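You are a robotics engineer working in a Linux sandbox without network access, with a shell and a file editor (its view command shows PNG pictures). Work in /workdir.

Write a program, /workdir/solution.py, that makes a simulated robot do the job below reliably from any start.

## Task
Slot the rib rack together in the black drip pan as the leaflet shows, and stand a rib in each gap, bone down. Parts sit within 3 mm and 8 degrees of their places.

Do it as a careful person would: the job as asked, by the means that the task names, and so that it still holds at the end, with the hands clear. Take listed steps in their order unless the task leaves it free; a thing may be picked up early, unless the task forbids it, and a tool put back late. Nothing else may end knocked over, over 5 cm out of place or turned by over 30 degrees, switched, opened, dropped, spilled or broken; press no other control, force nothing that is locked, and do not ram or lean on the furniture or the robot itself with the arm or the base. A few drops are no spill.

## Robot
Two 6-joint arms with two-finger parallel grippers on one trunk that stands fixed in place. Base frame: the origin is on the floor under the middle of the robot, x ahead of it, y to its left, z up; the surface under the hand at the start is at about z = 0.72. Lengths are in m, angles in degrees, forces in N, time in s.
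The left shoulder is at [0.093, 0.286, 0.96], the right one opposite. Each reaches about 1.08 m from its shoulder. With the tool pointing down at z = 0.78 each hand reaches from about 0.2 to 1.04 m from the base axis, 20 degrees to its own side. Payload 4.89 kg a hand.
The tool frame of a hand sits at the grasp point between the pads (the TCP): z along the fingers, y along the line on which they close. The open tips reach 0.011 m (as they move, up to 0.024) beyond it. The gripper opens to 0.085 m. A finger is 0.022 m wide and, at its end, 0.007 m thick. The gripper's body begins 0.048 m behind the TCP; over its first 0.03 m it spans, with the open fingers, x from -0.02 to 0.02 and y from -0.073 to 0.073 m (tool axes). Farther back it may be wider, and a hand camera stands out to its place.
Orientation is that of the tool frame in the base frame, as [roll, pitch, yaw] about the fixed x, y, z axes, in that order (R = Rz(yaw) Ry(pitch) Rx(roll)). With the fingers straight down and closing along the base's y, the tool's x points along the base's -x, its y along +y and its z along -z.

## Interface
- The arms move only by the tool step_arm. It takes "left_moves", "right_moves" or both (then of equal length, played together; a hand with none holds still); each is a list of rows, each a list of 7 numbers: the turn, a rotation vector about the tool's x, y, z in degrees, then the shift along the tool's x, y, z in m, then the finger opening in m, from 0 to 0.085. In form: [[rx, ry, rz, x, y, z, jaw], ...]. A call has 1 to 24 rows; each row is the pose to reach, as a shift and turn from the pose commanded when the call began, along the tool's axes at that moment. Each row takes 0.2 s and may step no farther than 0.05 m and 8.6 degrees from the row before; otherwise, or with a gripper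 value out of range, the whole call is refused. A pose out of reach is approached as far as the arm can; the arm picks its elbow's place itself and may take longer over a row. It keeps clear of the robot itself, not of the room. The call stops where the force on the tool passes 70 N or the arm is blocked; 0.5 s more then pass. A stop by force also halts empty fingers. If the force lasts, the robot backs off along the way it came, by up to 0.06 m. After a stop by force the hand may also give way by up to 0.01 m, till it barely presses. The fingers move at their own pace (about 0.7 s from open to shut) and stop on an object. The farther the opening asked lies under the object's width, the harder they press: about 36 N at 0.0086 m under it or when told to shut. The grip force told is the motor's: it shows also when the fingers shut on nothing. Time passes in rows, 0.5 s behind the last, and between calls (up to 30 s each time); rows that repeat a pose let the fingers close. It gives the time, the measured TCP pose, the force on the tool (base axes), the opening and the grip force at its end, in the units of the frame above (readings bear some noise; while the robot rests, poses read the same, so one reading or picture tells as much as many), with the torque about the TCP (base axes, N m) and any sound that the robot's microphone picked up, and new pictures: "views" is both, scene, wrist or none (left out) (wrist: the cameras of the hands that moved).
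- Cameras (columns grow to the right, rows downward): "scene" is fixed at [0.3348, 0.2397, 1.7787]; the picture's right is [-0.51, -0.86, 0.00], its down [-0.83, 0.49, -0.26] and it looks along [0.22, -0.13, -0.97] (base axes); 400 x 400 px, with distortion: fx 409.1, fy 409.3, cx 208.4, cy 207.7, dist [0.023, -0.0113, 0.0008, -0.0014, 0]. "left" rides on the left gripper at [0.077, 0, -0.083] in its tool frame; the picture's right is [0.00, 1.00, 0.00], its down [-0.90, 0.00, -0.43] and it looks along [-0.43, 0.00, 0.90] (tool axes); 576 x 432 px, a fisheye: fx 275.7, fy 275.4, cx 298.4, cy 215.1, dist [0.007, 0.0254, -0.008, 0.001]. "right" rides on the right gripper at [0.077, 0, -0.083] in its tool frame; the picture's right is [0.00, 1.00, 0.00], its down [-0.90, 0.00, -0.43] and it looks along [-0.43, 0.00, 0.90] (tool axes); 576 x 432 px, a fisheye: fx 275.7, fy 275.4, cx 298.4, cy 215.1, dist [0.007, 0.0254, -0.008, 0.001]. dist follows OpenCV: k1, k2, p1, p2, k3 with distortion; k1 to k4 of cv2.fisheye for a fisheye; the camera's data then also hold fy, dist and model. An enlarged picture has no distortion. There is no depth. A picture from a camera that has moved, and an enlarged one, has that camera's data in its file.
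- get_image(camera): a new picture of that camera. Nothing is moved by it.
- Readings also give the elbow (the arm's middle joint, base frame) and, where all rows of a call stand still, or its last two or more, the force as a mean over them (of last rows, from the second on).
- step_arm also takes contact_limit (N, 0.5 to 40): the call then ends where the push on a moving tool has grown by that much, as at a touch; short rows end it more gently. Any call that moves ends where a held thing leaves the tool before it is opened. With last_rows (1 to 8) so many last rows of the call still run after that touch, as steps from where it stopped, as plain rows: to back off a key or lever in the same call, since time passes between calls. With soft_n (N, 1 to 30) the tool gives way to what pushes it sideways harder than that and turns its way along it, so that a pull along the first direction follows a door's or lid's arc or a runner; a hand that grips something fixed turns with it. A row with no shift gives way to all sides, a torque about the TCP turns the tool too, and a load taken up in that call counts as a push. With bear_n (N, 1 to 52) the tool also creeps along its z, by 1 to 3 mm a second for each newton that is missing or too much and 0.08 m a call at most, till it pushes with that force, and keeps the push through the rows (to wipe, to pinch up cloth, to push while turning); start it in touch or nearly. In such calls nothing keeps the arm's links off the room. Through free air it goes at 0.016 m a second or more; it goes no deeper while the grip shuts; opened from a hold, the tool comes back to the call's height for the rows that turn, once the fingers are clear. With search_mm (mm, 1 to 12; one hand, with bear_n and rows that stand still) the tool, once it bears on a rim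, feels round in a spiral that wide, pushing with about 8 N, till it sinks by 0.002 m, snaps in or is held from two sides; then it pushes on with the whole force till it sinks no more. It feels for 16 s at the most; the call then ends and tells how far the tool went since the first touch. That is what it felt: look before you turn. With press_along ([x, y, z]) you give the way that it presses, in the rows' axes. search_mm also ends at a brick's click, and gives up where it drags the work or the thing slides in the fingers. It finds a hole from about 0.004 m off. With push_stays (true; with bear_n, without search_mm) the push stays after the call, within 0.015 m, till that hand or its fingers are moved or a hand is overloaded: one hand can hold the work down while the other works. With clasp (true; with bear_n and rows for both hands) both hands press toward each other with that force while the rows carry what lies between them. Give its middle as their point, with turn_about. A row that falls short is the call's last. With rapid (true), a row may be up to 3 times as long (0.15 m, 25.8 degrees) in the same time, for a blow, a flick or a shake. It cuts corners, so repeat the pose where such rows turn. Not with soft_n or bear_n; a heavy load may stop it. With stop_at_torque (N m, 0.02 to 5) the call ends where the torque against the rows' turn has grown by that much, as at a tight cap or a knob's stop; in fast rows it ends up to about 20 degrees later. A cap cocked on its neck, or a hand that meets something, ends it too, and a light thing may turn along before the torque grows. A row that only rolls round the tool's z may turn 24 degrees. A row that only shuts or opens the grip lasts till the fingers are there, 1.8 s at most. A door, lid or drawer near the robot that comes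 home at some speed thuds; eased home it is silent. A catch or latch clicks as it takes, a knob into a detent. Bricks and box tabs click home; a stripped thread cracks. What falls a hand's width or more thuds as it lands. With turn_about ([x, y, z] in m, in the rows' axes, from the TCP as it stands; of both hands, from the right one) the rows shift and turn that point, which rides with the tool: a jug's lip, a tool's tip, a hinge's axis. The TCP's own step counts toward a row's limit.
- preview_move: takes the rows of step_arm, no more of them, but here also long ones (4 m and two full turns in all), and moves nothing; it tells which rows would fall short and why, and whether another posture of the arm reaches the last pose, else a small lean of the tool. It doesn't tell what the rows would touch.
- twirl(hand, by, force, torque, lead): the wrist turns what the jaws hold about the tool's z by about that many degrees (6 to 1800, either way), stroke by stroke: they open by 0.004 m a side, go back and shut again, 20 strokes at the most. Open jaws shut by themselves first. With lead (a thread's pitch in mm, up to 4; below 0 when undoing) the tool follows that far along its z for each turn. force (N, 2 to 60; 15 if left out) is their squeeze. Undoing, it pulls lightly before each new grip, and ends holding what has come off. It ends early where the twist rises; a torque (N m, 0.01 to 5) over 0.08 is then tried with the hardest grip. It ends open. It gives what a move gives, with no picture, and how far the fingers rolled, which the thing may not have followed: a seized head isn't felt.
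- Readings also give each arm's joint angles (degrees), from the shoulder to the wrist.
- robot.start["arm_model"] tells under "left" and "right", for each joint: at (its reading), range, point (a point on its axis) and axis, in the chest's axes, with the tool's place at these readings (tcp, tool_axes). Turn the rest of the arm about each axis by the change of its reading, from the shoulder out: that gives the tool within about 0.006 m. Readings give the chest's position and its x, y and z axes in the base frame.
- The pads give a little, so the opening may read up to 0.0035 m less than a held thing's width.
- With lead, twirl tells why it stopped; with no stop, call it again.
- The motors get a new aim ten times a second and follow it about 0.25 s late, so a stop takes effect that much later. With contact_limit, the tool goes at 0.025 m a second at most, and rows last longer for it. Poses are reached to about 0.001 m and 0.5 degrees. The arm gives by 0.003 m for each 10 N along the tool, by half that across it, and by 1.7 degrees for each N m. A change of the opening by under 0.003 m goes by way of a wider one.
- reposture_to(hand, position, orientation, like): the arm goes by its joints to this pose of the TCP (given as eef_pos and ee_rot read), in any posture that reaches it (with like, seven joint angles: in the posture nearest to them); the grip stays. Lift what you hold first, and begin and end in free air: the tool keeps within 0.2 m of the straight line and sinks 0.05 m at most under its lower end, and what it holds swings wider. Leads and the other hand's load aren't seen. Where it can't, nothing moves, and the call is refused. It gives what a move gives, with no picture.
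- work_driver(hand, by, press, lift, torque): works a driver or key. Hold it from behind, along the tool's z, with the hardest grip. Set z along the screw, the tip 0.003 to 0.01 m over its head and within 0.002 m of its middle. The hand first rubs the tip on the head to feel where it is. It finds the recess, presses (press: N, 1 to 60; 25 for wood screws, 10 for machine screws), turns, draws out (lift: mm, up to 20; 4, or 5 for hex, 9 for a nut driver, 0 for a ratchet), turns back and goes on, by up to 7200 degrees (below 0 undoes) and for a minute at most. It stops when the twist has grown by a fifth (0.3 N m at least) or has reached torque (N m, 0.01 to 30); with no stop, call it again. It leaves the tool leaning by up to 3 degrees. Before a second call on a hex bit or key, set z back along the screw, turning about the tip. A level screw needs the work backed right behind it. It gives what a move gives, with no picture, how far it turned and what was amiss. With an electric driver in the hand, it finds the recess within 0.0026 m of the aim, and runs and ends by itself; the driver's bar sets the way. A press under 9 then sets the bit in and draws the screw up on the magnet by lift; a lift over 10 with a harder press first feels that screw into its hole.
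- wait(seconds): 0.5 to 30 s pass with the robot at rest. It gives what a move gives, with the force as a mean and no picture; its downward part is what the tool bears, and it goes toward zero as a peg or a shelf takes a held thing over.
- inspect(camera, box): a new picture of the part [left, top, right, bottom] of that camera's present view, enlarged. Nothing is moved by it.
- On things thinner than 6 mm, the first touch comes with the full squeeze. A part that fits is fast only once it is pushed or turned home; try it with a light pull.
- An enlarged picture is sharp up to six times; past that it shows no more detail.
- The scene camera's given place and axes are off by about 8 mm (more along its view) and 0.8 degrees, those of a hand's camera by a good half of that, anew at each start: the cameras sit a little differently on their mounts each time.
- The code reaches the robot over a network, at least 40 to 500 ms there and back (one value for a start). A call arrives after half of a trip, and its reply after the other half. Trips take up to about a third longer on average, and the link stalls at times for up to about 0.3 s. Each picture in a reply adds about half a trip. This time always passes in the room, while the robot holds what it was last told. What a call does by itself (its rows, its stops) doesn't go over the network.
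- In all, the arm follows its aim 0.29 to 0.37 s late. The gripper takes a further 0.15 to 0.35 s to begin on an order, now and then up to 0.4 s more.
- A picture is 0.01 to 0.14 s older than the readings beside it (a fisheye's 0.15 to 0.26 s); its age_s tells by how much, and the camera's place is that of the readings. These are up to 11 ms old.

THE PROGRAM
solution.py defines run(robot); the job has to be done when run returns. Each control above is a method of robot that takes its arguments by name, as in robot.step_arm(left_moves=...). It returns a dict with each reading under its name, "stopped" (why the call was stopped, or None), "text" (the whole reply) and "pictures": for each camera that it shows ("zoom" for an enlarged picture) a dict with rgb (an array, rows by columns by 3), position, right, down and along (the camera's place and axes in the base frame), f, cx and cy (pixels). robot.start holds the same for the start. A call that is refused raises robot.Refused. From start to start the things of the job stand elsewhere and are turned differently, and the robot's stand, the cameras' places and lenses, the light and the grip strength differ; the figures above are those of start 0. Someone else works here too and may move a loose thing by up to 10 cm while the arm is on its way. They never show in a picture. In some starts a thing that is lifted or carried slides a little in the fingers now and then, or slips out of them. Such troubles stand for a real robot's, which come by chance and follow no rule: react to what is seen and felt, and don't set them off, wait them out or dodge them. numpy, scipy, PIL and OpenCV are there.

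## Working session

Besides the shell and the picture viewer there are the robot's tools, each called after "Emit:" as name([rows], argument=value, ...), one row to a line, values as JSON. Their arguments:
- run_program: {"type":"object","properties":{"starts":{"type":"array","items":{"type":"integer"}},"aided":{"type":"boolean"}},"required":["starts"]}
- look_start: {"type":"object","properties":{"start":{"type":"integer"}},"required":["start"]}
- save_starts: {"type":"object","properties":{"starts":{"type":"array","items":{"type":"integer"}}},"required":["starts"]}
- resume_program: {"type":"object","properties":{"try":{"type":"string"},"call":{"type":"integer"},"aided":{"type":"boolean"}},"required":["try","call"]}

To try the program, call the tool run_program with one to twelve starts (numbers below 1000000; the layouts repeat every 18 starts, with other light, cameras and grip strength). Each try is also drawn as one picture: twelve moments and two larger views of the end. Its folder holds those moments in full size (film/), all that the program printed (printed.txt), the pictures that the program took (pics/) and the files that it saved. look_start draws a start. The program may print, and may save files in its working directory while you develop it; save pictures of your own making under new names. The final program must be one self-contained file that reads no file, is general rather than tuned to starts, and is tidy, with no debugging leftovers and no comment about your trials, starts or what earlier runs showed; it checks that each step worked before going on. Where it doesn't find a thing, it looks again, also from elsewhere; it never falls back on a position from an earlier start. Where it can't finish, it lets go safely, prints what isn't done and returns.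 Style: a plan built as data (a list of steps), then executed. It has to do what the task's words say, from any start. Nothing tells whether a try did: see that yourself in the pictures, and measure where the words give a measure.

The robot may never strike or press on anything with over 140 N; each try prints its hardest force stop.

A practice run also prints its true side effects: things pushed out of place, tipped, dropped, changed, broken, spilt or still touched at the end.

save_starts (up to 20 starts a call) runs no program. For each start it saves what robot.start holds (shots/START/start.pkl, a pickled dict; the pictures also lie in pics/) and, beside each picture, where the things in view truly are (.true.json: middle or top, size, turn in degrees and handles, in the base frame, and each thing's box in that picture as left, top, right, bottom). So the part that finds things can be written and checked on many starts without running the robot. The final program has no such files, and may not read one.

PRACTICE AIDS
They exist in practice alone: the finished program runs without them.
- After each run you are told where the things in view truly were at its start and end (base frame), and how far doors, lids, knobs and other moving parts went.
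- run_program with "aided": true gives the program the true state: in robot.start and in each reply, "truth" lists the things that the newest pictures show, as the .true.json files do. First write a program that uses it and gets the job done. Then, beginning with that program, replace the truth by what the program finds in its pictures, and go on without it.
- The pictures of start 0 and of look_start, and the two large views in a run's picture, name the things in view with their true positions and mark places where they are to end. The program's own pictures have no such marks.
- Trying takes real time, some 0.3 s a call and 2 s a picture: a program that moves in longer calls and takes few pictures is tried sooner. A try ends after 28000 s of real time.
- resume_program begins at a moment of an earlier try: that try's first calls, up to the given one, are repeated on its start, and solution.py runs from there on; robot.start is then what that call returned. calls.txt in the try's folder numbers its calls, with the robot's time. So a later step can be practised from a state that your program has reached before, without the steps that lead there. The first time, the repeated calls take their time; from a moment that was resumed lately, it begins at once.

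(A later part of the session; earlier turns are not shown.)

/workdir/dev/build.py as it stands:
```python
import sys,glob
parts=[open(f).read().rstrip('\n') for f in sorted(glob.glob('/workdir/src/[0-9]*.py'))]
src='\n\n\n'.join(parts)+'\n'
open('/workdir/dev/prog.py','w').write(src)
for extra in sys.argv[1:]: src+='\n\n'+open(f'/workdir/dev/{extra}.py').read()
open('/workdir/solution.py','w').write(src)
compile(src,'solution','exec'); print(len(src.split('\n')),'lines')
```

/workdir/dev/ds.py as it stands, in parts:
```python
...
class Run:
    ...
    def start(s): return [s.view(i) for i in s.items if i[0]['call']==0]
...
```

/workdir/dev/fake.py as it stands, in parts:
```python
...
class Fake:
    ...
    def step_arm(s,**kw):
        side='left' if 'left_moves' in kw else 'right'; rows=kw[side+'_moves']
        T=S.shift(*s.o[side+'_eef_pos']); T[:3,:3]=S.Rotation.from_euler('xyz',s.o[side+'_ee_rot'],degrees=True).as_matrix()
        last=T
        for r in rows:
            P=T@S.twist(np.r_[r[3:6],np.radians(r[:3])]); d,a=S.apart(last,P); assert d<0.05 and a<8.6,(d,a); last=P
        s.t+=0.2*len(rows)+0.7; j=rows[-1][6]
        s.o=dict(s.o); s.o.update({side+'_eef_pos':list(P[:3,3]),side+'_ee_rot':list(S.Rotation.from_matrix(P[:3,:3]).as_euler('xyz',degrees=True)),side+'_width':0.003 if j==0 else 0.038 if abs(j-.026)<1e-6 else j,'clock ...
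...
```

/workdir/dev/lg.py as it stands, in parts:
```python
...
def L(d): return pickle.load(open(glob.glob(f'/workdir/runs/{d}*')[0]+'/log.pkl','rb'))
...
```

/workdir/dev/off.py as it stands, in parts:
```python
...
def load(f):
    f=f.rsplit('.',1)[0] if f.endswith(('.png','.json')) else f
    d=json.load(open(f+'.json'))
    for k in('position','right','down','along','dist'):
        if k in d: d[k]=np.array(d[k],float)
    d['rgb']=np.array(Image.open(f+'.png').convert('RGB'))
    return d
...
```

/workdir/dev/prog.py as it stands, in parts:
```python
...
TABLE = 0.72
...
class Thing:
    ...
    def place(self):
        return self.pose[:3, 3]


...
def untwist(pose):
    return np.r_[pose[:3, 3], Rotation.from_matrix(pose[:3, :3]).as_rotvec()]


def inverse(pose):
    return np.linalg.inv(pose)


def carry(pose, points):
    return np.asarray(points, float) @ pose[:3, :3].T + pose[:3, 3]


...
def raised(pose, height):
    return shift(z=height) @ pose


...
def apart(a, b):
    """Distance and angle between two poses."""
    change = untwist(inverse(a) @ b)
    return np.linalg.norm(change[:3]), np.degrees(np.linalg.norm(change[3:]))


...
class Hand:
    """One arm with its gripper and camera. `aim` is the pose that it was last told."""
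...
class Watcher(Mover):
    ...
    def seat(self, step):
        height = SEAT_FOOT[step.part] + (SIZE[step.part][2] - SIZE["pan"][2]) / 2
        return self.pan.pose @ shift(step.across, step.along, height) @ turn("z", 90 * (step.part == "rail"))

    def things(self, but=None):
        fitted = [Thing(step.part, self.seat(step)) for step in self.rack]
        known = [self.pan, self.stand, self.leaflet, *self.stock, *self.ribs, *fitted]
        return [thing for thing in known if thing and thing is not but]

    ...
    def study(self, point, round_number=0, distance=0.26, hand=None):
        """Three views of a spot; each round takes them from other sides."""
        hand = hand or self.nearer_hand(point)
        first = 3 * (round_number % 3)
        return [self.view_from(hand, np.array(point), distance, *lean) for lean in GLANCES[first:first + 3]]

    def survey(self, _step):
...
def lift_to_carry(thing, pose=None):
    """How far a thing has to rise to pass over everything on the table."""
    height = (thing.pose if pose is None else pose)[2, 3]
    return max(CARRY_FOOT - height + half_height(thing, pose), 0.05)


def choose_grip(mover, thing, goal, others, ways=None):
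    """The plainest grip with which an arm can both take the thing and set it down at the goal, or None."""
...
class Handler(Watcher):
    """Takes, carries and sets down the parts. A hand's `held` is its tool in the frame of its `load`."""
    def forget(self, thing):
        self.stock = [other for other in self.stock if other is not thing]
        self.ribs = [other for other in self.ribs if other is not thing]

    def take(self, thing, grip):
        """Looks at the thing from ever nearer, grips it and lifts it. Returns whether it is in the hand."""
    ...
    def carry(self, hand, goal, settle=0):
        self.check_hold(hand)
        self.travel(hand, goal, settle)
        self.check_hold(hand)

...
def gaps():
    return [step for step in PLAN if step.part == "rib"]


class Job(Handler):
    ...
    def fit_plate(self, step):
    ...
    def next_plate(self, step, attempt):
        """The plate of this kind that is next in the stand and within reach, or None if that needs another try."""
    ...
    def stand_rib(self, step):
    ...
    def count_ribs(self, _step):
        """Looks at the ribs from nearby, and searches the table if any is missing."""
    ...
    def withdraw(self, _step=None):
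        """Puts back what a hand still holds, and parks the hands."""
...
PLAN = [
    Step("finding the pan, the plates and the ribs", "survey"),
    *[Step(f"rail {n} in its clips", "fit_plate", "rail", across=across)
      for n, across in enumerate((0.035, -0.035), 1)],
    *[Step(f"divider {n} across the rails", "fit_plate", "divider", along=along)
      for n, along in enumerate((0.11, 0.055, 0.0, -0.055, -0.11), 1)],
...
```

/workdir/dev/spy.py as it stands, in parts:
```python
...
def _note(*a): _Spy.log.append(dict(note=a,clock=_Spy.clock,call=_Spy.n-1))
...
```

```bash
cd /workdir; cat > dev/slip.py <<'EOF'
# ---- dev only: lets go of chosen parts at a random moment of their way
class _Slip:
    rng=None; plan={}; picks=0; left=None
_play=Hand.play
def _slipping(self,poses,**o):
    if self.load is None or _Slip.left is None or o: return _play(self,poses,**o)
    if _Slip.left>=len(poses): _Slip.left-=len(poses); return _play(self,poses,**o)
    n,_Slip.left=_Slip.left,None; back=inverse(self.aim); part=poses[:min(n+4,24)]; n=min(n,len(part)-1)
    rows=[[*map(float,np.degrees(c[3:])),*map(float,c[:3]),float(self.jaw if k<n else min(self.width+0.012,0.085))] for k,c in enumerate(untwist(back@p) for p in part)]
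    self.reply=self.robot.step_arm(**{self.side+'_moves':rows})
    self.reply=self.robot.step_arm(**{self.side+'_moves':[[0,0,0,0,0,0,float(self.jaw)]]})
    self.aim,self.readings=self.measured,0; _note('SLIP',self.load.kind,self.aim.copy())
    return 'the held thing left the tool'
Hand.play=_slipping
_close_on=Handler.close_on
def _arming(self,hand,thing,grip):
    _Slip.left=_Slip.plan.get(_Slip.picks); _Slip.picks+=1
    return _close_on(self,hand,thing,grip)
Handler.close_on=_arming
EOF
cat > dev/collect.py <<'EOF'
# ---- dev only: drop parts and photograph them
def _shots(job,drop,home):
    p=drop.place+np.clip(home-drop.place,-0.06,0.06); p[2]=TABLE+0.03
    job.view_drop=None
    def view_drop(): job.study(p,0,0.28); job.study(p,1,0.28)
    view_drop()
def _collect(robot):
    rng=np.random.default_rng(int(abs(robot.start['pictures']['left']['cx'])*1e4+robot.start['pictures']['left']['rgb'].sum())); job=Job(robot); job.survey(None)
    plates=[s for s in PLAN if s.action=='fit_plate']
    k=int(rng.integers(0,6)) if rng.random()<0.6 else 7
    for s in plates[:k]: job.fit_plate(s)
    def drop(thing,s):
        grip=choose_grip(job,thing,job.seat(s),job.things(but=thing)); home=thing.place.copy()
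        if not grip: return job.forget(thing)
        n=3+int(apart(thing.pose,job.seat(s))[0]/0.04)+4+(8 if s.part!='divider' else 0)
        _Slip.plan={_Slip.picks:int(rng.integers(1,n))}
        try:
            if job.take(thing,grip):
                job.carry(grip.hand,raised(job.seat(s)@grip.hand.held,lift_to_carry(thing,job.seat(s))))
                _Slip.left=0; job.carry(grip.hand,raised(grip.hand.aim,-0.02))
        except Dropped as d: _shots(job,d,home)
    for s in plates[k:k+3]:
        p=job.next_plate(s,0) or job.next_plate(s,0)
        if p: drop(p,s)
    if k==7:
        job.count_ribs(None); j=int(rng.integers(0,3))
        for s in gaps()[:j]: job.stand_rib(s)
        for s,rib in zip(gaps()[j:],[r for r in job.ribs if r.place[2]<0.77]): drop(rib,s)
    job.withdraw()
_run=_collect
EOF
python3 dev/build.py spy slip collect
```

```text
1621 lines
```

Emit:
run_program(starts=[73,74,75,76,78,79,80,81,82,83,85,87], aided=true)

```text
start 73: the program ran to its end; ended at 647 s after 341 calls; force stops 0; side effects: none; picture: runs/018_start73/film.png
truly, at the start (base frame, m): long slotted rail middle [0.758, 0.204, 0.746], turned 8.0 degrees; long slotted rail middle [0.754, 0.239, 0.746], turned 8.0 degrees; divider plate middle [0.674, 0.264, 0.76], turned 8.0 degrees; divider plate middle [0.825, 0.284, 0.76], turned 8.0 degrees; divider plate middle [0.669, 0.298, 0.76], turned 8.0 degrees; divider plate middle [0.82, 0.318, 0.76], turned 8.0 degrees; divider plate middle [0.665, 0.333, 0.76], turned 8.0 degrees; rubbed beef rib middle [0.594, -0.134, 0.746], turned -112.0 degrees; rubbed beef rib middle [0.684, -0.3, 0.75], turned -93.0 degrees; rubbed beef rib middle [0.754, -0.3, 0.75], turned -89.0 degrees;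 rubbed beef rib middle [0.951, -0.247, 0.746], turned 82.0 degrees; grooved plate stand middle [0.749, 0.274, 0.73], turned -82.0 degrees; white rib tray middle [0.719, -0.3, 0.727], turned -90.0 degrees; glaze cup middle [0.68, -0.446, 0.735], turned -90.0 degrees; black drip pan middle [0.76, -0.007, 0.732], turned -90.0 degrees
truly, at the end (base frame, m): long slotted rail middle [0.795, -0.007, 0.742], turned -90.0 degrees; long slotted rail middle [0.725, -0.007, 0.742], turned -90.0 degrees; divider plate middle [0.76, 0.102, 0.762], turned 0.0 degrees; divider plate middle [0.76, 0.047, 0.762], turned 0.0 degrees; divider plate middle [0.76, -0.007, 0.762], turned 0.0 degrees; divider plate middle [0.76, -0.062, 0.762], turned 0.0 degrees; divider plate middle [0.761, -0.118, 0.762], turned 0.0 degrees; rubbed beef rib middle [0.759, 0.075, 0.786], turned 180.0 degrees; rubbed beef rib middle [0.752, -0.168, 0.793], turned -135.0 degrees; rubbed beef rib middle [0.728, -0.221, 0.753], turned -57.0 degrees; rubbed beef rib middle [0.817, -0.093, 0.782], turned -12.0 degrees; brown takeaway box left lid wing middle [0.627, -0.643, 0.721], turned to 0.0 degrees (shut 90.0, open 0.0); glaze cup middle [0.68, -0.446, 0.735], turned -90.0 degrees; brown takeaway box left back ear middle [0.617, -0.755, 0.721], turned to 0.0 degrees (shut 90.0, open 0.0)
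truly, parts that move: brown takeaway box lid flap turns from 90 (shut) to 0 (open) degrees: 0 at the start, 0 to 0 on the way, 0 at the end; brown takeaway box left lid wing turns from 90 (shut) to 0 (open) degrees: 0 at the start, 0 to 0 on the way, 0 at the end; brown takeaway box left back ear turns from 90 (shut) to 0 (open) degrees: 0 at the start, 0 to 0 on the way, 0 at the end

start 74: the program ran to its end; ended at 580 s after 326 calls; force stops 0; side effects: none; picture: runs/018_start74/film.png
truly, at the start (base frame, m): long slotted rail middle [0.775, 0.209, 0.746], turned 6.0 degrees; long slotted rail middle [0.772, 0.244, 0.746], turned 6.0 degrees; divider plate middle [0.692, 0.271, 0.76], turned 6.0 degrees; divider plate middle [0.844, 0.287, 0.76], turned 6.0 degrees; divider plate middle [0.689, 0.306, 0.76], turned 6.0 degrees; divider plate middle [0.84, 0.321, 0.76], turned 6.0 degrees; divider plate middle [0.685, 0.341, 0.76], turned 6.0 degrees; rubbed beef rib middle [0.569, -0.327, 0.746], turned -85.0 degrees; rubbed beef rib middle [0.727, -0.294, 0.75], turned -96.0 degrees; rubbed beef rib middle [0.946, -0.226, 0.746], turned -90.0 degrees; rubbed beef rib middle [0.867, -0.302, 0.75], turned -95.0 degrees; grooved plate stand middle [0.768, 0.279, 0.73], turned -84.0 degrees; black drip pan middle [0.76, -0.007, 0.732], turned -90.0 degrees; white rib tray middle [0.762, -0.296, 0.727], turned -93.0 degrees
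truly, at the end (base frame, m): long slotted rail middle [0.795, -0.006, 0.742], turned -90.0 degrees; long slotted rail middle [0.725, -0.007, 0.742], turned -90.0 degrees; divider plate middle [0.76, 0.103, 0.762], turned 1.0 degrees; divider plate middle [0.76, 0.049, 0.762], turned 0.0 degrees; divider plate middle [0.76, -0.006, 0.762], turned 0.0 degrees; divider plate middle [0.76, -0.061, 0.762], turned 0.0 degrees; divider plate middle [0.761, -0.117, 0.762], turned 0.0 degrees; rubbed beef rib middle [0.675, -0.212, 0.757], turned -17.0 degrees; rubbed beef rib middle [0.761, 0.076, 0.786], turned 180.0 degrees; rubbed beef rib middle [0.946, -0.226, 0.746], turned -90.0 degrees; rubbed beef rib middle [0.826, -0.211, 0.76], turned -133.0 degrees; brown takeaway box left lid wing middle [0.627, -0.643, 0.721], turned to 0.0 degrees (shut 90.0, open 0.0); glaze cup middle [0.68, -0.446, 0.735], turned -90.0 degrees; brown takeaway box left back ear middle [0.617, -0.755, 0.721], turned to 0.0 degrees (shut 90.0, open 0.0)
truly, parts that move: brown takeaway box lid flap turns from 90 (shut) to 0 (open) degrees: 0 at the start, 0 to 0 on the way, 0 at the end; brown takeaway box left lid wing turns from 90 (shut) to 0 (open) degrees: 0 at the start, 0 to 0 on the way, 0 at the end; brown takeaway box left back ear turns from 90 (shut) to 0 (open) degrees: 0 at the start, 0 to 0 on the way, 0 at the end; brown takeaway box lid turns from 90 (shut) to 0 (open) degrees: 0 at the start, 0 to 0 on the way, 0 at the end

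start 75: the program ran to its end; ended at 539 s after 231 calls; force stops 0; side effects: none; picture: runs/018_start75/film.png
truly, at the start (base frame, m): long slotted rail middle [0.804, 0.147, 0.746], turned 3.0 degrees; long slotted rail middle [0.802, 0.182, 0.746], turned 3.0 degrees; divider plate middle [0.724, 0.213, 0.76], turned 3.0 degrees; divider plate middle [0.876, 0.221, 0.76], turned 3.0 degrees; divider plate middle [0.722, 0.248, 0.76], turned 3.0 degrees; divider plate middle [0.874, 0.256, 0.76], turned 3.0 degrees; divider plate middle [0.72, 0.283, 0.76], turned 3.0 degrees; rubbed beef rib middle [0.616, -0.351, 0.75], turned -87.0 degrees; rubbed beef rib middle [0.686, -0.35, 0.75], turned -92.0 degrees; rubbed beef rib middle [0.756, -0.349, 0.75], turned -88.0 degrees; rubbed beef rib middle [0.826, -0.348, 0.75], turned -91.0 degrees; white rib tray middle [0.721, -0.35, 0.727], turned -89.0 degrees; black drip pan middle [0.76, -0.057, 0.732], turned -90.0 degrees; grooved plate stand middle [0.8, 0.217, 0.73], turned -87.0 degrees; glaze cup middle [0.68, -0.496, 0.735], turned -90.0 degrees; slaw cup middle [0.8, -0.496, 0.735], turned -90.0 degrees
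truly, at the end (base frame, m): long slotted rail middle [0.794, -0.057, 0.742], turned -89.0 degrees; long slotted rail middle [0.724, -0.058, 0.742], turned -89.0 degrees; divider plate middle [0.756, 0.053, 0.762], turned 1.0 degrees; divider plate middle [0.758, -0.002, 0.762], turned 1.0 degrees; divider plate middle [0.759, -0.057, 0.762], turned 1.0 degrees; divider plate middle [0.719, 0.256, 0.76], turned 5.0 degrees; divider plate middle [0.736, 0.103, 0.741], turned 2.0 degrees; rubbed beef rib middle [0.616, -0.351, 0.75], turned -87.0 degrees; rubbed beef rib middle [0.686, -0.35, 0.75], turned -92.0 degrees; rubbed beef rib middle [0.756, -0.349, 0.75], turned -88.0 degrees; rubbed beef rib middle [0.826, -0.348, 0.75], turned -91.0 degrees; glaze cup middle [0.68, -0.496, 0.735], turned -90.0 degrees; brown takeaway box left lid wing middle [0.627, -0.693, 0.721], turned to 0.0 degrees (shut 90.0, open 0.0)
truly, parts that move: brown takeaway box lid flap turns from 90 (shut) to 0 (open) degrees: 0 at the start, 0 to 0 on the way, 0 at the end; brown takeaway box left lid wing turns from 90 (shut) to 0 (open) degrees: 0 at the start, 0 to 0 on the way, 0 at the end

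start 76: the program ran to its end; ended at 569 s after 348 calls; force stops 0; side effects: none; picture: runs/018_start76/film.png
truly, at the start (base frame, m): long slotted rail middle [0.711, 0.153, 0.746], turned -3.0 degrees; long slotted rail middle [0.713, 0.188, 0.746], turned -3.0 degrees; divider plate middle [0.639, 0.227, 0.76], turned -3.0 degrees; divider plate middle [0.791, 0.218, 0.76], turned -3.0 degrees; divider plate middle [0.641, 0.262, 0.76], turned -3.0 degrees; divider plate middle [0.793, 0.253, 0.76], turned -3.0 degrees; divider plate middle [0.643, 0.297, 0.76], turned -3.0 degrees; rubbed beef rib middle [0.605, -0.036, 0.746], turned 85.0 degrees; rubbed beef rib middle [0.951, -0.276, 0.746], turned 131.0 degrees; rubbed beef rib middle [0.783, -0.352, 0.75], turned -87.0 degrees; rubbed beef rib middle [0.853, -0.35, 0.75], turned -90.0 degrees; grooved plate stand middle [0.715, 0.223, 0.73], turned -93.0 degrees; white rib tray middle [0.748, -0.353, 0.727], turned -88.0 degrees; black drip pan middle [0.76, -0.057, 0.732], turned -90.0 degrees; glaze cup middle [0.68, -0.496, 0.735], turned -90.0 degrees; slaw cup middle [0.8, -0.496, 0.735], turned -90.0 degrees
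truly, at the end (base frame, m): long slotted rail middle [0.795, -0.057, 0.742], turned 90.0 degrees; long slotted rail middle [0.725, -0.058, 0.742], turned 90.0 degrees; divider plate middle [0.76, 0.052, 0.762], turned 0.0 degrees; divider plate middle [0.76, -0.003, 0.762], turned 0.0 degrees; divider plate middle [0.641, 0.235, 0.742], turned -4.0 degrees; divider plate middle [0.76, -0.057, 0.762], turned 0.0 degrees; divider plate middle [0.76, -0.113, 0.762], turned 0.0 degrees; rubbed beef rib middle [0.605, -0.036, 0.746], turned 85.0 degrees; rubbed beef rib middle [0.951, -0.276, 0.746], turned 131.0 degrees; rubbed beef rib middle [0.783, -0.352, 0.75], turned -87.0 degrees; rubbed beef rib middle [0.853, -0.35, 0.75], turned -90.0 degrees; grooved plate stand middle [0.715, 0.228, 0.73], turned -94.0 degrees; black drip pan middle [0.76, -0.057, 0.732], turned -90.0 degrees
truly, parts that move: brown takeaway box lid flap turns from 90 (shut) to 0 (open) degrees: 0 at the start, 0 to 0 on the way, 0 at the end; brown takeaway box left lid wing turns from 90 (shut) to 0 (open) degrees: 0 at the start, 0 to 0 on the way, 0 at the end
te(s)
                         ~~~~~~~~~~~~~^^^
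  File "solution.py", line 1330, in fit_plate
    raise Trouble(f"a {step.part} could not be fitted")
<run_path>.Trouble: a divider could not be fitted

start 78: the program ran to its end; ended at 182 s after 102 calls; force stops 0; side effects: none; picture: runs/018_start78/film.png
truly, at the start (base frame, m): long slotted rail middle [0.734, 0.185, 0.746], turned 2.0 degrees; long slotted rail middle [0.733, 0.22, 0.746], turned 2.0 degrees; divider plate middle [0.655, 0.252, 0.76], turned 2.0 degrees; divider plate middle [0.807, 0.258, 0.76], turned 2.0 degrees; divider plate middle [0.654, 0.287, 0.76], turned 2.0 degrees; divider plate middle [0.806, 0.293, 0.76], turned 2.0 degrees; divider plate middle [0.653, 0.322, 0.76], turned 2.0 degrees; rubbed beef rib middle [0.617, -0.289, 0.75], turned -87.0 degrees; rubbed beef rib middle [0.687, -0.288, 0.75], turned -92.0 degrees; rubbed beef rib middle [0.757, -0.287, 0.75], turned -88.0 degrees; rubbed beef rib middle [0.944, -0.115, 0.746], turned 68.0 degrees; grooved plate stand middle [0.731, 0.255, 0.73], turned -88.0 degrees; black drip pan middle [0.76, -0.007, 0.732], turned -90.0 degrees; white rib tray middle [0.722, -0.288, 0.727], turned -89.0 degrees
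truly, at the end (base frame, m): long slotted rail middle [0.795, 0.008, 0.752], turned -85.0 degrees; long slotted rail middle [0.733, 0.22, 0.746], turned 2.0 degrees; divider plate middle [0.655, 0.252, 0.76], turned 2.0 degrees; divider plate middle [0.807, 0.258, 0.76], turned 2.0 degrees; divider plate middle [0.654, 0.287, 0.76], turned 2.0 degrees; divider plate middle [0.806, 0.293, 0.76], turned 2.0 degrees; divider plate middle [0.653, 0.322, 0.76], turned 2.0 degrees; rubbed beef rib middle [0.617, -0.289, 0.75], turned -87.0 degrees; rubbed beef rib middle [0.687, -0.288, 0.75], turned -92.0 degrees; rubbed beef rib middle [0.757, -0.287, 0.75], turned -88.0 degrees; rubbed beef rib middle [0.944, -0.115, 0.746], turned 68.0 degrees; black drip pan middle [0.76, -0.006, 0.732], turned -90.0 degrees; grooved plate stand middle [0.731, 0.255, 0.73], turned -88.0 degrees; rib rack leaflet middle [1.119, -0.042, 0.853], turned -90.0 degrees; white rib tray middle [0.722, -0.288, 0.727], turned -89.0 degrees; brown takeaway box left lid wing middle [0.627, -0.643, 0.721], turned to 0.0 degrees (shut 90.0, open 0.0)
truly, parts that move: brown takeaway box lid flap turns from 90 (shut) to 0 (open) degrees: 0 at the start, 0 to 0 on the way, 0 at the end; brown takeaway box left lid wing turns from 90 (shut) to 0 (open) degrees: 0 at the start, 0 to 0 on the way, 0 at the end; brown takeaway box left back ear turns from 90 (shut) to 0 (open) degrees: 0 at the start, 0 to 0 on the way, 0 at the end
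plate(s)
                         ~~~~~~~~~~~~~^^^
  File "solution.py", line 1330, in fit_plate
    raise Trouble(f"a {step.part} could not be fitted")
<run_path>.Trouble: a rail could not be fitted

start 79: the program ran to its end; ended at 561 s after 327 calls; force stops 0; side effects: none; picture: runs/018_start79/film.png
truly, at the start (base frame, m): long slotted rail middle [0.713, 0.29, 0.746], turned 1.0 degrees; long slotted rail middle [0.713, 0.325, 0.746], turned 1.0 degrees; divider plate middle [0.636, 0.359, 0.76], turned 1.0 degrees; divider plate middle [0.788, 0.362, 0.76], turned 1.0 degrees; divider plate middle [0.635, 0.394, 0.76], turned 1.0 degrees; divider plate middle [0.787, 0.397, 0.76], turned 1.0 degrees; divider plate middle [0.635, 0.429, 0.76], turned 1.0 degrees; rubbed beef rib middle [0.677, -0.202, 0.75], turned -87.0 degrees; rubbed beef rib middle [0.747, -0.201, 0.75], turned -92.0 degrees; rubbed beef rib middle [0.817, -0.2, 0.75], turned -88.0 degrees; rubbed beef rib middle [0.911, -0.208, 0.75], turned -85.0 degrees; grooved plate stand middle [0.712, 0.36, 0.73], turned -89.0 degrees; black drip pan middle [0.76, 0.093, 0.732], turned -90.0 degrees; white rib tray middle [0.782, -0.201, 0.727], turned -89.0 degrees
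truly, at the end (base frame, m): long slotted rail middle [0.796, 0.097, 0.742], turned 91.0 degrees; long slotted rail middle [0.725, 0.096, 0.742], turned 91.0 degrees; divider plate middle [0.759, 0.207, 0.762], turned 1.0 degrees; divider plate middle [0.759, 0.152, 0.762], turned 1.0 degrees; divider plate middle [0.76, 0.097, 0.762], turned 1.0 degrees; divider plate middle [0.761, 0.042, 0.762], turned 1.0 degrees; divider plate middle [0.763, -0.014, 0.762], turned 1.0 degrees; rubbed beef rib middle [0.759, 0.179, 0.786], turned 1.0 degrees; rubbed beef rib middle [0.745, -0.186, 0.75], turned -101.0 degrees; rubbed beef rib middle [0.818, -0.2, 0.75], turned -88.0 degrees; rubbed beef rib middle [0.761, 0.124, 0.786], turned -1.0 degrees; brown takeaway box left lid wing middle [0.627, -0.543, 0.721], turned to 0.0 degrees (shut 90.0, open 0.0); brown takeaway box left back ear middle [0.617, -0.655, 0.721], turned to 0.0 degrees (shut 90.0, open 0.0); brown takeaway box left side middle [0.617, -0.768, 0.721], turned to 0.0 degrees (shut 90.0, open 0.0)
truly, parts that move: brown takeaway box lid flap turns from 90 (shut) to 0 (open) degrees: 0 at the start, 0 to 0 on the way, 0 at the end; brown takeaway box left lid wing turns from 90 (shut) to 0 (open) degrees: 0 at the start, 0 to 0 on the way, 0 at the end; brown takeaway box left back ear turns from 90 (shut) to 0 (open) degrees: 0 at the start, 0 to 0 on the way, 0 at the end; brown takeaway box left side turns from 90 (shut) to 0 (open) degrees: 0 at the start, 0 to 0 on the way, 0 at the end; brown takeaway box lid turns from 90 (shut) to 0 (open) degrees: 0 at the start, 0 to 0 on the way, 0 at the end

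start 80: the program ran to its end; ended at 446 s after 252 calls; force stops 0; side effects: none; picture: runs/018_start80/film.png
truly, at the start (base frame, m): long slotted rail middle [0.711, 0.203, 0.746], turned 0.0 degrees; long slotted rail middle [0.71, 0.238, 0.746], turned 0.0 degrees; divider plate middle [0.634, 0.273, 0.76], turned 0.0 degrees; divider plate middle [0.786, 0.273, 0.76], turned 0.0 degrees; divider plate middle [0.634, 0.308, 0.76], turned 0.0 degrees; divider plate middle [0.786, 0.308, 0.76], turned 0.0 degrees; divider plate middle [0.634, 0.343, 0.76], turned 0.0 degrees; rubbed beef rib middle [0.61, -0.293, 0.75], turned -89.0 degrees; rubbed beef rib middle [0.68, -0.294, 0.75], turned -94.0 degrees; rubbed beef rib middle [0.75, -0.296, 0.75], turned -90.0 degrees; rubbed beef rib middle [0.922, -0.288, 0.746], turned -100.0 degrees; grooved plate stand middle [0.71, 0.273, 0.73], turned -90.0 degrees; black drip pan middle [0.76, -0.007, 0.732], turned -90.0 degrees; white rib tray middle [0.715, -0.295, 0.727], turned -91.0 degrees; glaze cup middle [0.68, -0.446, 0.735], turned -90.0 degrees
truly, at the end (base frame, m): long slotted rail middle [0.722, -0.008, 0.742], turned 91.0 degrees; long slotted rail middle [0.792, -0.008, 0.742], turned 90.0 degrees; divider plate middle [0.757, 0.102, 0.762], turned 1.0 degrees; divider plate middle [0.779, 0.292, 0.765], turned 0.0 degrees; divider plate middle [0.758, -0.008, 0.762], turned 1.0 degrees; divider plate middle [0.785, 0.311, 0.76], turned 0.0 degrees; divider plate middle [0.628, 0.002, 0.737], turned 26.0 degrees; rubbed beef rib middle [0.61, -0.293, 0.75], turned -89.0 degrees; rubbed beef rib middle [0.68, -0.294, 0.75], turned -94.0 degrees; rubbed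 beef rib middle [0.75, -0.296, 0.75], turned -90.0 degrees; rubbed beef rib middle [0.922, -0.288, 0.746], turned -100.0 degrees; brown takeaway box left lid wing middle [0.627, -0.643, 0.721], turned to 0.0 degrees (shut 90.0, open 0.0); glaze cup middle [0.68, -0.446, 0.735], turned -90.0 degrees; brown takeaway box left back ear middle [0.617, -0.755, 0.721], turned to 0.0 degrees (shut 90.0, open 0.0)
truly, parts that move: brown takeaway box lid flap turns from 90 (shut) to 0 (open) degrees: 0 at the start, 0 to 0 on the way, 0 at the end; brown takeaway box left lid wing turns from 90 (shut) to 0 (open) degrees: 0 at the start, 0 to 0 on the way, 0 at the end; brown takeaway box left back ear turns from 90 (shut) to 0 (open) degrees: 0 at the start, 0 to 0 on the way, 0 at the end

start 81: the program ran to its end; ended at 191 s after 110 calls; force stops 0; side effects: none; picture: runs/018_start81/film.png
truly, at the start (base frame, m): long slotted rail middle [0.722, -0.011, 0.746], turned 2.0 degrees; long slotted rail middle [0.721, 0.024, 0.746], turned 2.0 degrees; divider plate middle [0.643, 0.055, 0.76], turned 2.0 degrees; divider plate middle [0.795, 0.062, 0.76], turned 2.0 degrees; divider plate middle [0.642, 0.09, 0.76], turned 2.0 degrees; divider plate middle [0.794, 0.097, 0.76], turned 2.0 degrees; divider plate middle [0.64, 0.125, 0.76], turned 2.0 degrees; rubbed beef rib middle [0.626, -0.498, 0.75], turned -87.0 degrees; rubbed beef rib middle [0.589, -0.25, 0.746], turned -76.0 degrees; rubbed beef rib middle [0.721, -0.477, 0.75], turned -72.0 degrees; rubbed beef rib middle [0.946, -0.381, 0.746], turned 96.0 degrees; grooved plate stand middle [0.719, 0.059, 0.73], turned -88.0 degrees; black drip pan middle [0.76, -0.207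, 0.732], turned -90.0 degrees; white rib tray middle [0.731, -0.497, 0.727], turned -89.0 degrees; glaze cup middle [0.68, -0.646, 0.735], turned -90.0 degrees
truly, at the end (base frame, m): long slotted rail middle [0.734, -0.018, 0.744], turned -8.0 degrees; long slotted rail middle [0.724, -0.21, 0.751], turned -90.0 degrees; divider plate middle [0.642, 0.055, 0.76], turned 2.0 degrees; divider plate middle [0.795, 0.062, 0.76], turned 2.0 degrees; divider plate middle [0.642, 0.09, 0.76], turned 2.0 degrees; divider plate middle [0.794, 0.097, 0.76], turned 2.0 degrees; divider plate middle [0.64, 0.125, 0.76], turned 2.0 degrees; rubbed beef rib middle [0.626, -0.498, 0.75], turned -87.0 degrees; rubbed beef rib middle [0.589, -0.25, 0.746], turned -76.0 degrees; rubbed beef rib middle [0.721, -0.477, 0.75], turned -72.0 degrees; rubbed beef rib middle [0.946, -0.381, 0.746], turned 96.0 degrees; glaze cup middle [0.68, -0.646, 0.735], turned -90.0 degrees
truly, parts that move: brown takeaway box lid flap turns from 90 (shut) to 0 (open) degrees: 0 at the start, 0 to 0 on the way, 0 at the end

start 82: the program ran to its end; ended at 617 s after 323 calls; force stops 0; side effects: none; picture: runs/018_start82/film.png
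truly, at the start (base frame, m): long slotted rail middle [0.743, 0.249, 0.746], turned -3.0 degrees; long slotted rail middle [0.745, 0.284, 0.746], turned -3.0 degrees; divider plate middle [0.671, 0.323, 0.76], turned -3.0 degrees; divider plate middle [0.823, 0.315, 0.76], turned -3.0 degrees; divider plate middle [0.673, 0.358, 0.76], turned -3.0 degrees; divider plate middle [0.825, 0.35, 0.76], turned -3.0 degrees; divider plate middle [0.675, 0.393, 0.76], turned -3.0 degrees; rubbed beef rib middle [0.649, -0.249, 0.75], turned -88.0 degrees; rubbed beef rib middle [0.923, -0.029, 0.746], turned -106.0 degrees; rubbed beef rib middle [0.789, -0.25, 0.75], turned -89.0 degrees; rubbed beef rib middle [0.859, -0.25, 0.75], turned -92.0 degrees; grooved plate stand middle [0.747, 0.319, 0.73], turned -93.0 degrees; black drip pan middle [0.76, 0.043, 0.732], turned -90.0 degrees; white rib tray middle [0.754, -0.249, 0.727], turned -90.0 degrees; glaze cup middle [0.68, -0.396, 0.735], turned -90.0 degrees
truly, at the end (base frame, m): long slotted rail middle [0.795, 0.042, 0.742], turned 90.0 degrees; long slotted rail middle [0.725, 0.043, 0.742], turned 90.0 degrees; divider plate middle [0.76, 0.153, 0.762], turned 0.0 degrees; divider plate middle [0.76, 0.097, 0.762], turned 0.0 degrees; divider plate middle [0.76, 0.042, 0.762], turned 0.0 degrees; divider plate middle [0.759, -0.012, 0.762], turned 0.0 degrees; divider plate middle [0.759, -0.067, 0.762], turned 0.0 degrees; rubbed beef rib middle [0.681, -0.223, 0.75], turned -38.0 degrees; rubbed beef rib middle [0.751, 0.125, 0.786], turned -179.0 degrees; rubbed beef rib middle [0.784, -0.194, 0.756], turned -74.0 degrees; rubbed beef rib middle [0.759, 0.016, 0.786], turned 178.0 degrees; brown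 takeaway box left lid wing middle [0.627, -0.593, 0.721], turned to 0.0 degrees (shut 90.0, open 0.0); brown takeaway box left back ear middle [0.617, -0.705, 0.721], turned to 0.0 degrees (shut 90.0, open 0.0); glaze cup middle [0.68, -0.396, 0.735], turned -90.0 degrees
truly, parts that move: brown takeaway box lid flap turns from 90 (shut) to 0 (open) degrees: 0 at the start, 0 to 0 on the way, 0 at the end; brown takeaway box left lid wing turns from 90 (shut) to 0 (open) degrees: 0 at the start, 0 to 0 on the way, 0 at the end; brown takeaway box left back ear turns from 90 (shut) to 0 (open) degrees: 0 at the start, 0 to 0 on the way, 0 at the end

start 83: the program ran to its end; ended at 582 s after 288 calls; force stops 0; side effects: none; picture: runs/018_start83/film.png
truly, at the start (base frame, m): long slotted rail middle [0.81, 0.09, 0.746], turned -3.0 degrees; long slotted rail middle [0.812, 0.125, 0.746], turned -3.0 degrees; divider plate middle [0.738, 0.164, 0.76], turned -3.0 degrees; divider plate middle [0.89, 0.156, 0.76], turned -3.0 degrees; divider plate middle [0.74, 0.199, 0.76], turned -3.0 degrees; divider plate middle [0.891, 0.191, 0.76], turned -3.0 degrees; divider plate middle [0.742, 0.234, 0.76], turned -3.0 degrees; rubbed beef rib middle [0.618, -0.386, 0.75], turned -89.0 degrees; rubbed beef rib middle [0.931, -0.172, 0.746], turned -91.0 degrees; rubbed beef rib middle [0.719, -0.401, 0.75], turned 59.0 degrees; rubbed beef rib middle [0.848, -0.406, 0.75], turned 91.0 degrees; white rib tray middle [0.723, -0.389, 0.727], turned -91.0 degrees; black drip pan middle [0.76, -0.107, 0.732], turned -90.0 degrees; grooved plate stand middle [0.814, 0.16, 0.73], turned -93.0 degrees; glaze cup middle [0.68, -0.546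, 0.735], turned -90.0 degrees
truly, at the end (base frame, m): long slotted rail middle [0.795, -0.107, 0.742], turned -90.0 degrees; long slotted rail middle [0.725, -0.107, 0.742], turned -90.0 degrees; divider plate middle [0.76, 0.003, 0.762], turned 0.0 degrees; divider plate middle [0.76, -0.053, 0.762], turned 0.0 degrees; divider plate middle [0.759, -0.107, 0.762], turned 0.0 degrees; divider plate middle [0.76, -0.162, 0.762], turned 0.0 degrees; divider plate middle [0.759, -0.217, 0.762], turned 0.0 degrees; rubbed beef rib middle [0.626, -0.371, 0.75], turned -84.0 degrees; rubbed beef rib middle [0.959, -0.119, 0.746], turned -91.0 degrees; rubbed beef rib middle [0.718, -0.4, 0.75], turned 59.0 degrees; rubbed beef rib middle [0.84, -0.389, 0.75], turned 97.0 degrees; glaze cup middle [0.68, -0.546, 0.735], turned -90.0 degrees; brown takeaway box left lid wing middle [0.627, -0.743, 0.721], turned to 0.0 degrees (shut 90.0, open 0.0)
truly, parts that move: brown takeaway box lid flap turns from 90 (shut) to 0 (open) degrees: 0 at the start, 0 to 0 on the way, 0 at the end; brown takeaway box left lid wing turns from 90 (shut) to 0 (open) degrees: 0 at the start, 0 to 0 on the way, 0 at the end; brown takeaway box lid turns from 90 (shut) to 0 (open) degrees: 0 at the start, 0 to 0 on the way, 0 at the end

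start 85: the program ran to its end; ended at 486 s after 279 calls; force stops 0; side effects: none; picture: runs/018_start85/film.png
truly, at the start (base frame, m): long slotted rail middle [0.766, 0.103, 0.746], turned 8.0 degrees; long slotted rail middle [0.761, 0.137, 0.746], turned 8.0 degrees; divider plate middle [0.681, 0.161, 0.76], turned 8.0 degrees; divider plate middle [0.831, 0.183, 0.76], turned 8.0 degrees; divider plate middle [0.676, 0.196, 0.76], turned 8.0 degrees; divider plate middle [0.826, 0.218, 0.76], turned 8.0 degrees; divider plate middle [0.671, 0.23, 0.76], turned 8.0 degrees; rubbed beef rib middle [0.614, -0.406, 0.75], turned -87.0 degrees; rubbed beef rib middle [0.684, -0.404, 0.75], turned -92.0 degrees; rubbed beef rib middle [0.754, -0.403, 0.75], turned -88.0 degrees; rubbed beef rib middle [0.824, -0.401, 0.75], turned -91.0 degrees; grooved plate stand middle [0.756, 0.172, 0.73], turned -82.0 degrees; white rib tray middle [0.719, -0.404, 0.727], turned -89.0 degrees; slaw cup middle [0.75, -0.546, 0.735], turned -90.0 degrees; glaze cup middle [0.63, -0.546, 0.735], turned -90.0 degrees; black drip pan middle [0.71, -0.107, 0.732], turned -90.0 degrees
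truly, at the end (base frame, m): long slotted rail middle [0.745, -0.107, 0.742], turned 90.0 degrees; long slotted rail middle [0.675, -0.107, 0.742], turned 90.0 degrees; divider plate middle [0.71, 0.003, 0.762], turned 0.0 degrees; divider plate middle [0.711, -0.052, 0.762], turned 0.0 degrees; divider plate middle [0.71, -0.107, 0.762], turned 0.0 degrees; divider plate middle [0.711, -0.161, 0.762], turned 0.0 degrees; divider plate middle [0.71, -0.218, 0.762], turned 0.0 degrees; rubbed beef rib middle [0.71, -0.025, 0.786], turned 0.0 degrees; rubbed beef rib middle [0.684, -0.405, 0.75], turned -91.0 degrees; rubbed beef rib middle [0.712, -0.081, 0.786], turned 0.0 degrees; rubbed beef rib middle [0.726, -0.19, 0.789], turned 180.0 degrees; glaze cup middle [0.63, -0.546, 0.735], turned -90.0 degrees; brown takeaway box left lid wing middle [0.577, -0.743, 0.721], turned to 0.0 degrees (shut 90.0, open 0.0); brown takeaway box lid flap middle [0.69, -0.643, 0.721], turned to 0.0 degrees (shut 90.0, open 0.0)
truly, parts that move: brown takeaway box lid flap turns from 90 (shut) to 0 (open) degrees: 0 at the start, 0 to 0 on the way, 0 at the end; brown takeaway box left lid wing turns from 90 (shut) to 0 (open) degrees: 0 at the start, 0 to 0 on the way, 0 at the end; brown takeaway box lid turns from 90 (shut) to 0 (open) degrees: 0 at the start, 0 to 0 on the way, 0 at the end

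start 87: the program ran to its end; ended at 405 s after 207 calls; force stops 0; side effects: none; picture: runs/018_start87/film.png
truly, at the start (base frame, m): long slotted rail middle [0.704, 0.237, 0.746], turned 0.0 degrees; long slotted rail middle [0.704, 0.272, 0.746], turned 0.0 degrees; divider plate middle [0.628, 0.308, 0.76], turned 0.0 degrees; divider plate middle [0.78, 0.307, 0.76], turned 0.0 degrees; divider plate middle [0.628, 0.343, 0.76], turned 0.0 degrees; divider plate middle [0.78, 0.342, 0.76], turned 0.0 degrees; divider plate middle [0.629, 0.378, 0.76], turned 0.0 degrees; rubbed beef rib middle [0.584, -0.232, 0.75], turned -93.0 degrees; rubbed beef rib middle [0.654, -0.238, 0.75], turned -98.0 degrees; rubbed beef rib middle [0.875, -0.04, 0.746], turned -121.0 degrees; rubbed beef rib middle [0.753, -0.248, 0.75], turned -49.0 degrees; white rib tray middle [0.688, -0.241, 0.727], turned -95.0 degrees; grooved plate stand middle [0.704, 0.307, 0.73], turned -90.0 degrees; black drip pan middle [0.71, 0.043, 0.732], turned -90.0 degrees; glaze cup middle [0.63, -0.396, 0.735], turned -90.0 degrees; slaw cup middle [0.75, -0.396, 0.735], turned -90.0 degrees
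truly, at the end (base frame, m): long slotted rail middle [0.745, 0.043, 0.742], turned 90.0 degrees; long slotted rail middle [0.675, 0.043, 0.742], turned 90.0 degrees; divider plate middle [0.71, 0.153, 0.762], turned 0.0 degrees; divider plate middle [0.71, 0.098, 0.762], turned 1.0 degrees; divider plate middle [0.71, 0.042, 0.762], turned 1.0 degrees; divider plate middle [0.697, 0.043, 0.791], turned 1.0 degrees; divider plate middle [0.699, -0.034, 0.761], turned 0.0 degrees; rubbed beef rib middle [0.584, -0.232, 0.75], turned -93.0 degrees; rubbed beef rib middle [0.654, -0.238, 0.75], turned -98.0 degrees; rubbed beef rib middle [0.875, -0.04, 0.746], turned -121.0 degrees; rubbed beef rib middle [0.753, -0.248, 0.75], turned -49.0 degrees; brown takeaway box left lid wing middle [0.577, -0.593, 0.721], turned to 0.0 degrees (shut 90.0, open 0.0); brown takeaway box left back ear middle [0.567, -0.705, 0.721], turned to 0.0 degrees (shut 90.0, open 0.0); glaze cup middle [0.63, -0.396, 0.735], turned -90.0 degrees; brown takeaway box lid middle [0.69, -0.596, 0.721], turned to 0.0 degrees (shut 90.0, open 0.0); brown takeaway box lid flap middle [0.69, -0.493, 0.721], turned to 0.0 degrees (shut 90.0, open 0.0)
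truly, parts that move: brown takeaway box lid flap turns from 90 (shut) to 0 (open) degrees: 0 at the start, 0 to 0 on the way, 0 at the end; brown takeaway box left lid wing turns from 90 (shut) to 0 (open) degrees: 0 at the start, 0 to 0 on the way, 0 at the end; brown takeaway box left back ear turns from 90 (shut) to 0 (open) degrees: 0 at the start, 0 to 0 on the way, 0 at the end; brown takeaway box lid turns from 90 (shut) to 0 (open) degrees: 0 at the start, 0 to 0 on the way, 0 at the end
```

```bash
cd /workdir/dev; cat > drops.py <<'EOF'
from lg import *
import os
pat=sys.argv[1]
for d in sorted(glob.glob(f'/workdir/runs/{pat}')):
    log=L(os.path.basename(d)); out=[]
    calls=[e for e in log if 'note' not in e]
    for i,e in enumerate(log):
        slip='note' in e and e['note'][0]=='SLIP'; real='note' not in e and e.get('stopped') and 'left the' in e['stopped']
        if slip or real:
            c=e['call']; before={(t['name'],tuple(np.round(t['centre'],3))) for k in range(max(c-25,0),c-1) for t in calls[k]['truth']}
            later=calls[min(c+8,len(calls)-1)]['truth']
            new=[(t['name'].split()[-1][:4] if 'div' not in t['name'] else 'div',t['centre'],t['yaw'],t['tilt']) for t in later if not any(n==t['name'] and np.linalg.norm(np.subtract(p,t['centre']))<0.004 for n,p in before)]
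            print(os.path.basename(d)[9:],c,'REAL' if real else '',e['note'][2][:2,3] if slip else '',*new)
EOF
python3 drops.py '018_*' | cut -c1-220
```

```text
73 280  [ 0.7587 -0.1181] ('rib', [0.679, -0.303, 0.75], -88.0, 0) ('rib', [0.729, -0.219, 0.753], -58.0, 90)
73 303  [ 0.7398 -0.1067] ('rib', [0.751, -0.167, 0.793], -135.0, 49)
73 326  [ 0.7576 -0.0903] ('rib', [0.817, -0.093, 0.782], -12.0, 15)
74 288  [ 0.8043 -0.1501] ('rib', [0.826, -0.211, 0.76], -133.0, 12)
74 311  [ 0.7333 -0.1253] ('rib', [0.675, -0.212, 0.757], -17.0, 17)
75 156  [ 0.7565 -0.0579] ('div', [0.759, -0.057, 0.762], 1.0, 0)
75 196  [0.7395 0.0081] ('div', [0.737, 0.101, 0.743], 3.0, 51)
79 266  [0.7622 0.1235] ('rib', [0.761, 0.124, 0.786], -1.0, 0)
79 289  [ 0.8186 -0.1996]
79 312  [ 0.7535 -0.1393] ('rib', [0.745, -0.186, 0.75], -101.0, 0)
80 172 REAL  ('div', [0.785, 0.292, 0.765], 0.0, 38)
80 197  [0.6315 0.3069] ('div', [0.758, -0.008, 0.762], 0.0, 0)
80 201  [ 0.7535 -0.0096] ('div', [0.758, -0.008, 0.762], 0.0, 0)
80 237  [ 0.756  -0.0634] ('div', [0.628, 0.002, 0.737], 26.0, 84)
81 46  [ 0.746  -0.0773] ('rail', [0.734, -0.018, 0.744], -8.0, 92)
81 71  [ 0.7252 -0.2081] ('rail', [0.724, -0.21, 0.751], -90.0, 4)
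81 95  [0.6424 0.0563]
82 238  [0.7527 0.1259] ('rib', [0.751, 0.125, 0.786], -179.0, 0)
82 261  [ 0.7754 -0.1113] ('rib', [0.784, -0.194, 0.756], -74.0, 6)
82 285  [0.7593 0.0163] ('rib', [0.759, 0.016, 0.786], 178.0, 0)
82 308  [ 0.712  -0.1294] ('rib', [0.681, -0.223, 0.75], -38.0, 0)
83 222  [ 0.7173 -0.399 ]
83 245  [ 0.6595 -0.298 ] ('rib', [0.626, -0.371, 0.75], -84.0, 0)
83 268  [ 0.8217 -0.3286] ('rib', [0.84, -0.389, 0.75], 97.0, 0)
85 243  [ 0.7101 -0.1346] ('rib', [0.726, -0.19, 0.789], 180.0, 43)
85 264  [ 0.6839 -0.4047]
87 167  [ 0.704  -0.0113] ('div', [0.697, 0.043, 0.791], 1.0, 4)
87 192  [ 0.7054 -0.0658] ('div', [0.699, -0.034, 0.761], 0.0, 90)
```

```bash
cd /workdir; python3 dev/lg.py 018_start78 36 62 rail | grep -v "pic [lr] look [a-z_]* $" | cut -c1-210; echo; python3 dev/lg.py 018_start76 | grep -v "check_pan\|locate_pan\|work_in" | sed -n '24,46p' | cut -c1-170
```

```text
36 pic l look take (0.733, 0.22, 0.746, 2.0, 0) (0.734, 0.185, 0.746, 2.0, 0)
36 68 confirm rail 0.0013 [0.7331 0.1851 0.746 ]
37 70.0 l _slipping take [0.7324, 0.1849, 0.8161] [179.9, 0.2, -177.8] w 0.0184 F [0.4, -0.3, 0.2]  
38 70 confirm rail 0.0004 [0.7328 0.1848 0.746 ]
39 71.1 l _slipping close_on [0.7326, 0.1852, 0.8094] [179.9, 0.2, -177.8] w 0.0184 F [-0.4, -0.1, 0.2]  
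40 73.2 l _slipping close_on [0.7338, 0.1845, 0.7725] [179.9, 0.2, -177.8] w 0.0184 F [-0.3, -0.2, -0.3]  
41 74.6 l _slipping set_jaw [0.7338, 0.1846, 0.7724] [179.8, 0.2, -177.9] w 0.0027 F [-0.2, 0.0, 0.0]  (0.734, 0.185, 0.746, 2.0, 1)
42 76.0 l _slipping close_on [0.7325, 0.1839, 0.7923] [179.9, 0.2, -177.8] w 0.0027 F [-0.2, -0.5, -2.2]  (0.732, 0.184, 0.766, 2.0, 0)
43 77.3 l _slipping go [0.7344, 0.1864, 0.8799] [179.9, 0.1, -177.8] w 0.0027 F [-0.7, -0.2, -2.4]  (0.734, 0.187, 0.854, 2.0, 0)
43 77 take rail left True [0.7328 0.1848 0.746 ] 0.8958
44 81.5 l _slipping go [0.7958, 0.0111, 0.8789] [180.0, 0.3, 90.2] w 0.0027 F [0.7, 0.2, -1.4]  (0.796, 0.011, 0.853, -90.0, 0)
45 82 check_pan [0.7604 0.0117 0.732 ]
46 82.6 l _slipping go [0.7958, 0.0111, 0.8793] [180.0, 0.2, 90.2] w 0.0027 F [-0.4, 0.4, -3.1]  
47 83.8 l _slipping go [0.7955, 0.009, 0.8054] [180.0, 0.2, 90.2] w 0.0027 F [-0.5, 0.3, -1.9]  (0.795, 0.009, 0.779, -90.0, 0)
48 85.3 l _slipping lower [0.7945, 0.0087, 0.7903] [-179.9, 0.2, 90.2] w 0.0027 F [0.5, 0.8, -2.0]  (0.795, 0.009, 0.764, -90.0, 0)
49 87.5 l _slipping lower [0.7956, 0.0114, 0.7785] [180.0, 0.1, 89.7] w 0.0027 F [0.1, 0.0, -2.1] STOP (0.796, 0.011, 0.752, -90.0, 4)
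49 88 lower rail 1 in its clips [0.7954 0.0107 0.7684] [0.0002 0.0007 0.0101]
50 90.3 l _slipping bear_down [0.7957, 0.0112, 0.7784] [179.8, 0.2, 89.7] w 0.0027 F [0.5, 0.0, 6.7]  
51 107.2 l _slipping bear_down [0.7949, 0.0077, 0.7777] [179.6, 0.3, 94.0] w 0.0033 F [4.3, -2.9, 6.0]  (0.795, 0.008, 0.752, -85.0, 4)
51 107 work_in 4 0.0093
52 109.9 l _slipping set_jaw [0.7949, 0.0077, 0.7777] [179.6, 0.3, 94.2] w 0.012 F [0.5, 0.0, 0.8]  
53 111.5 l _slipping let_go [0.7943, 0.0089, 0.8099] [180.0, 0.1, 93.7] w 0.012 F [0.5, -0.2, 0.4]  
54 112.7 l _slipping insert [0.7945, 0.009, 0.8593] [180.0, 0.1, 93.7] w 0.012 F [0.6, 0.1, -0.4]  
55 116.6 l _slipping go [0.7544, 0.0136, 0.968] [-180.0, -0.2, 179.6] w 0.0852 F [0.2, -0.3, -0.3]  
57 118.9 l _slipping go [0.6462, -0.0347, 0.9316] [164.4, 27.0, 172.5] w 0.0852 F [0.0, -0.1, -0.1]  
59 121.6 l _slipping go [0.7226, 0.1001, 0.9502] [-157.8, 7.5, -176.8] w 0.0852 F [0.8, 0.7, -0.1]  
60 122 locate_pan [0.7598 0.0116 0.732 ]
61 126.2 l _slipping feel_height [0.794, 0.0256, 0.9477] [-180.0, 0.2, -89.8] w 0.0003 F [0.4, 0.2, 0.1]  
62 131.7 l _slipping feel_height [0.7947, 0.0253, 0.8767] [-180.0, 0.2, -89.8] w 0.0003 F [0.7, -0.2, -0.1]  

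137 255 confirm divider 0.001 [0.642  0.2611 0.76  ]
139 257 confirm divider 0.0004 [0.6424 0.2612 0.76  ]
144 265 take raised Dropped()
172 308 confirm divider 0.0013 [0.7935 0.2527 0.76  ]
174 310 confirm divider 0.0002 [0.7937 0.2527 0.76  ]
179 318 take divider right True [0.7937 0.2527 0.76  ] 2.3197
185 328 lower divider 3 across the rails [ 0.7534 -0.0576  0.7912] [-0.0001  0.0006  0.0003]
190 338 feel_height divider 3 across the rails -0.0003
194 344 confirm divider 0.0011 [0.6439 0.2963 0.76  ]
196 345 confirm divider 0.0004 [0.6436 0.2963 0.76  ]
201 354 take raised Dropped()
231 399 locate_plates [0.7149 0.2219 0.7305] dd
235 404 confirm divider 0.001 [0.6433 0.2668 0.76  ]
237 406 confirm divider 0.0005 [0.6438 0.2668 0.76  ]
242 414 take raised Dropped()
270 456 confirm divider 0.0093 [0.6461 0.3053 0.76  ]
272 458 confirm divider 0.0013 [0.6474 0.3054 0.76  ]
277 466 take divider right True [0.6474 0.3054 0.76  ] 0.3684
283 477 lower divider 4 across the rails [ 0.758  -0.1126  0.7921] [ 0.0002 -0.0002 -0.0002]
288 488 feel_height divider 4 across the rails 0.0
294 495 locate_plates [0.715  0.2259 0.7305] 
300 502 locate_plates [0.7153 0.2277 0.7305] 
306 510 locate_plates [0.7151 0.2269 0.7305] 
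```

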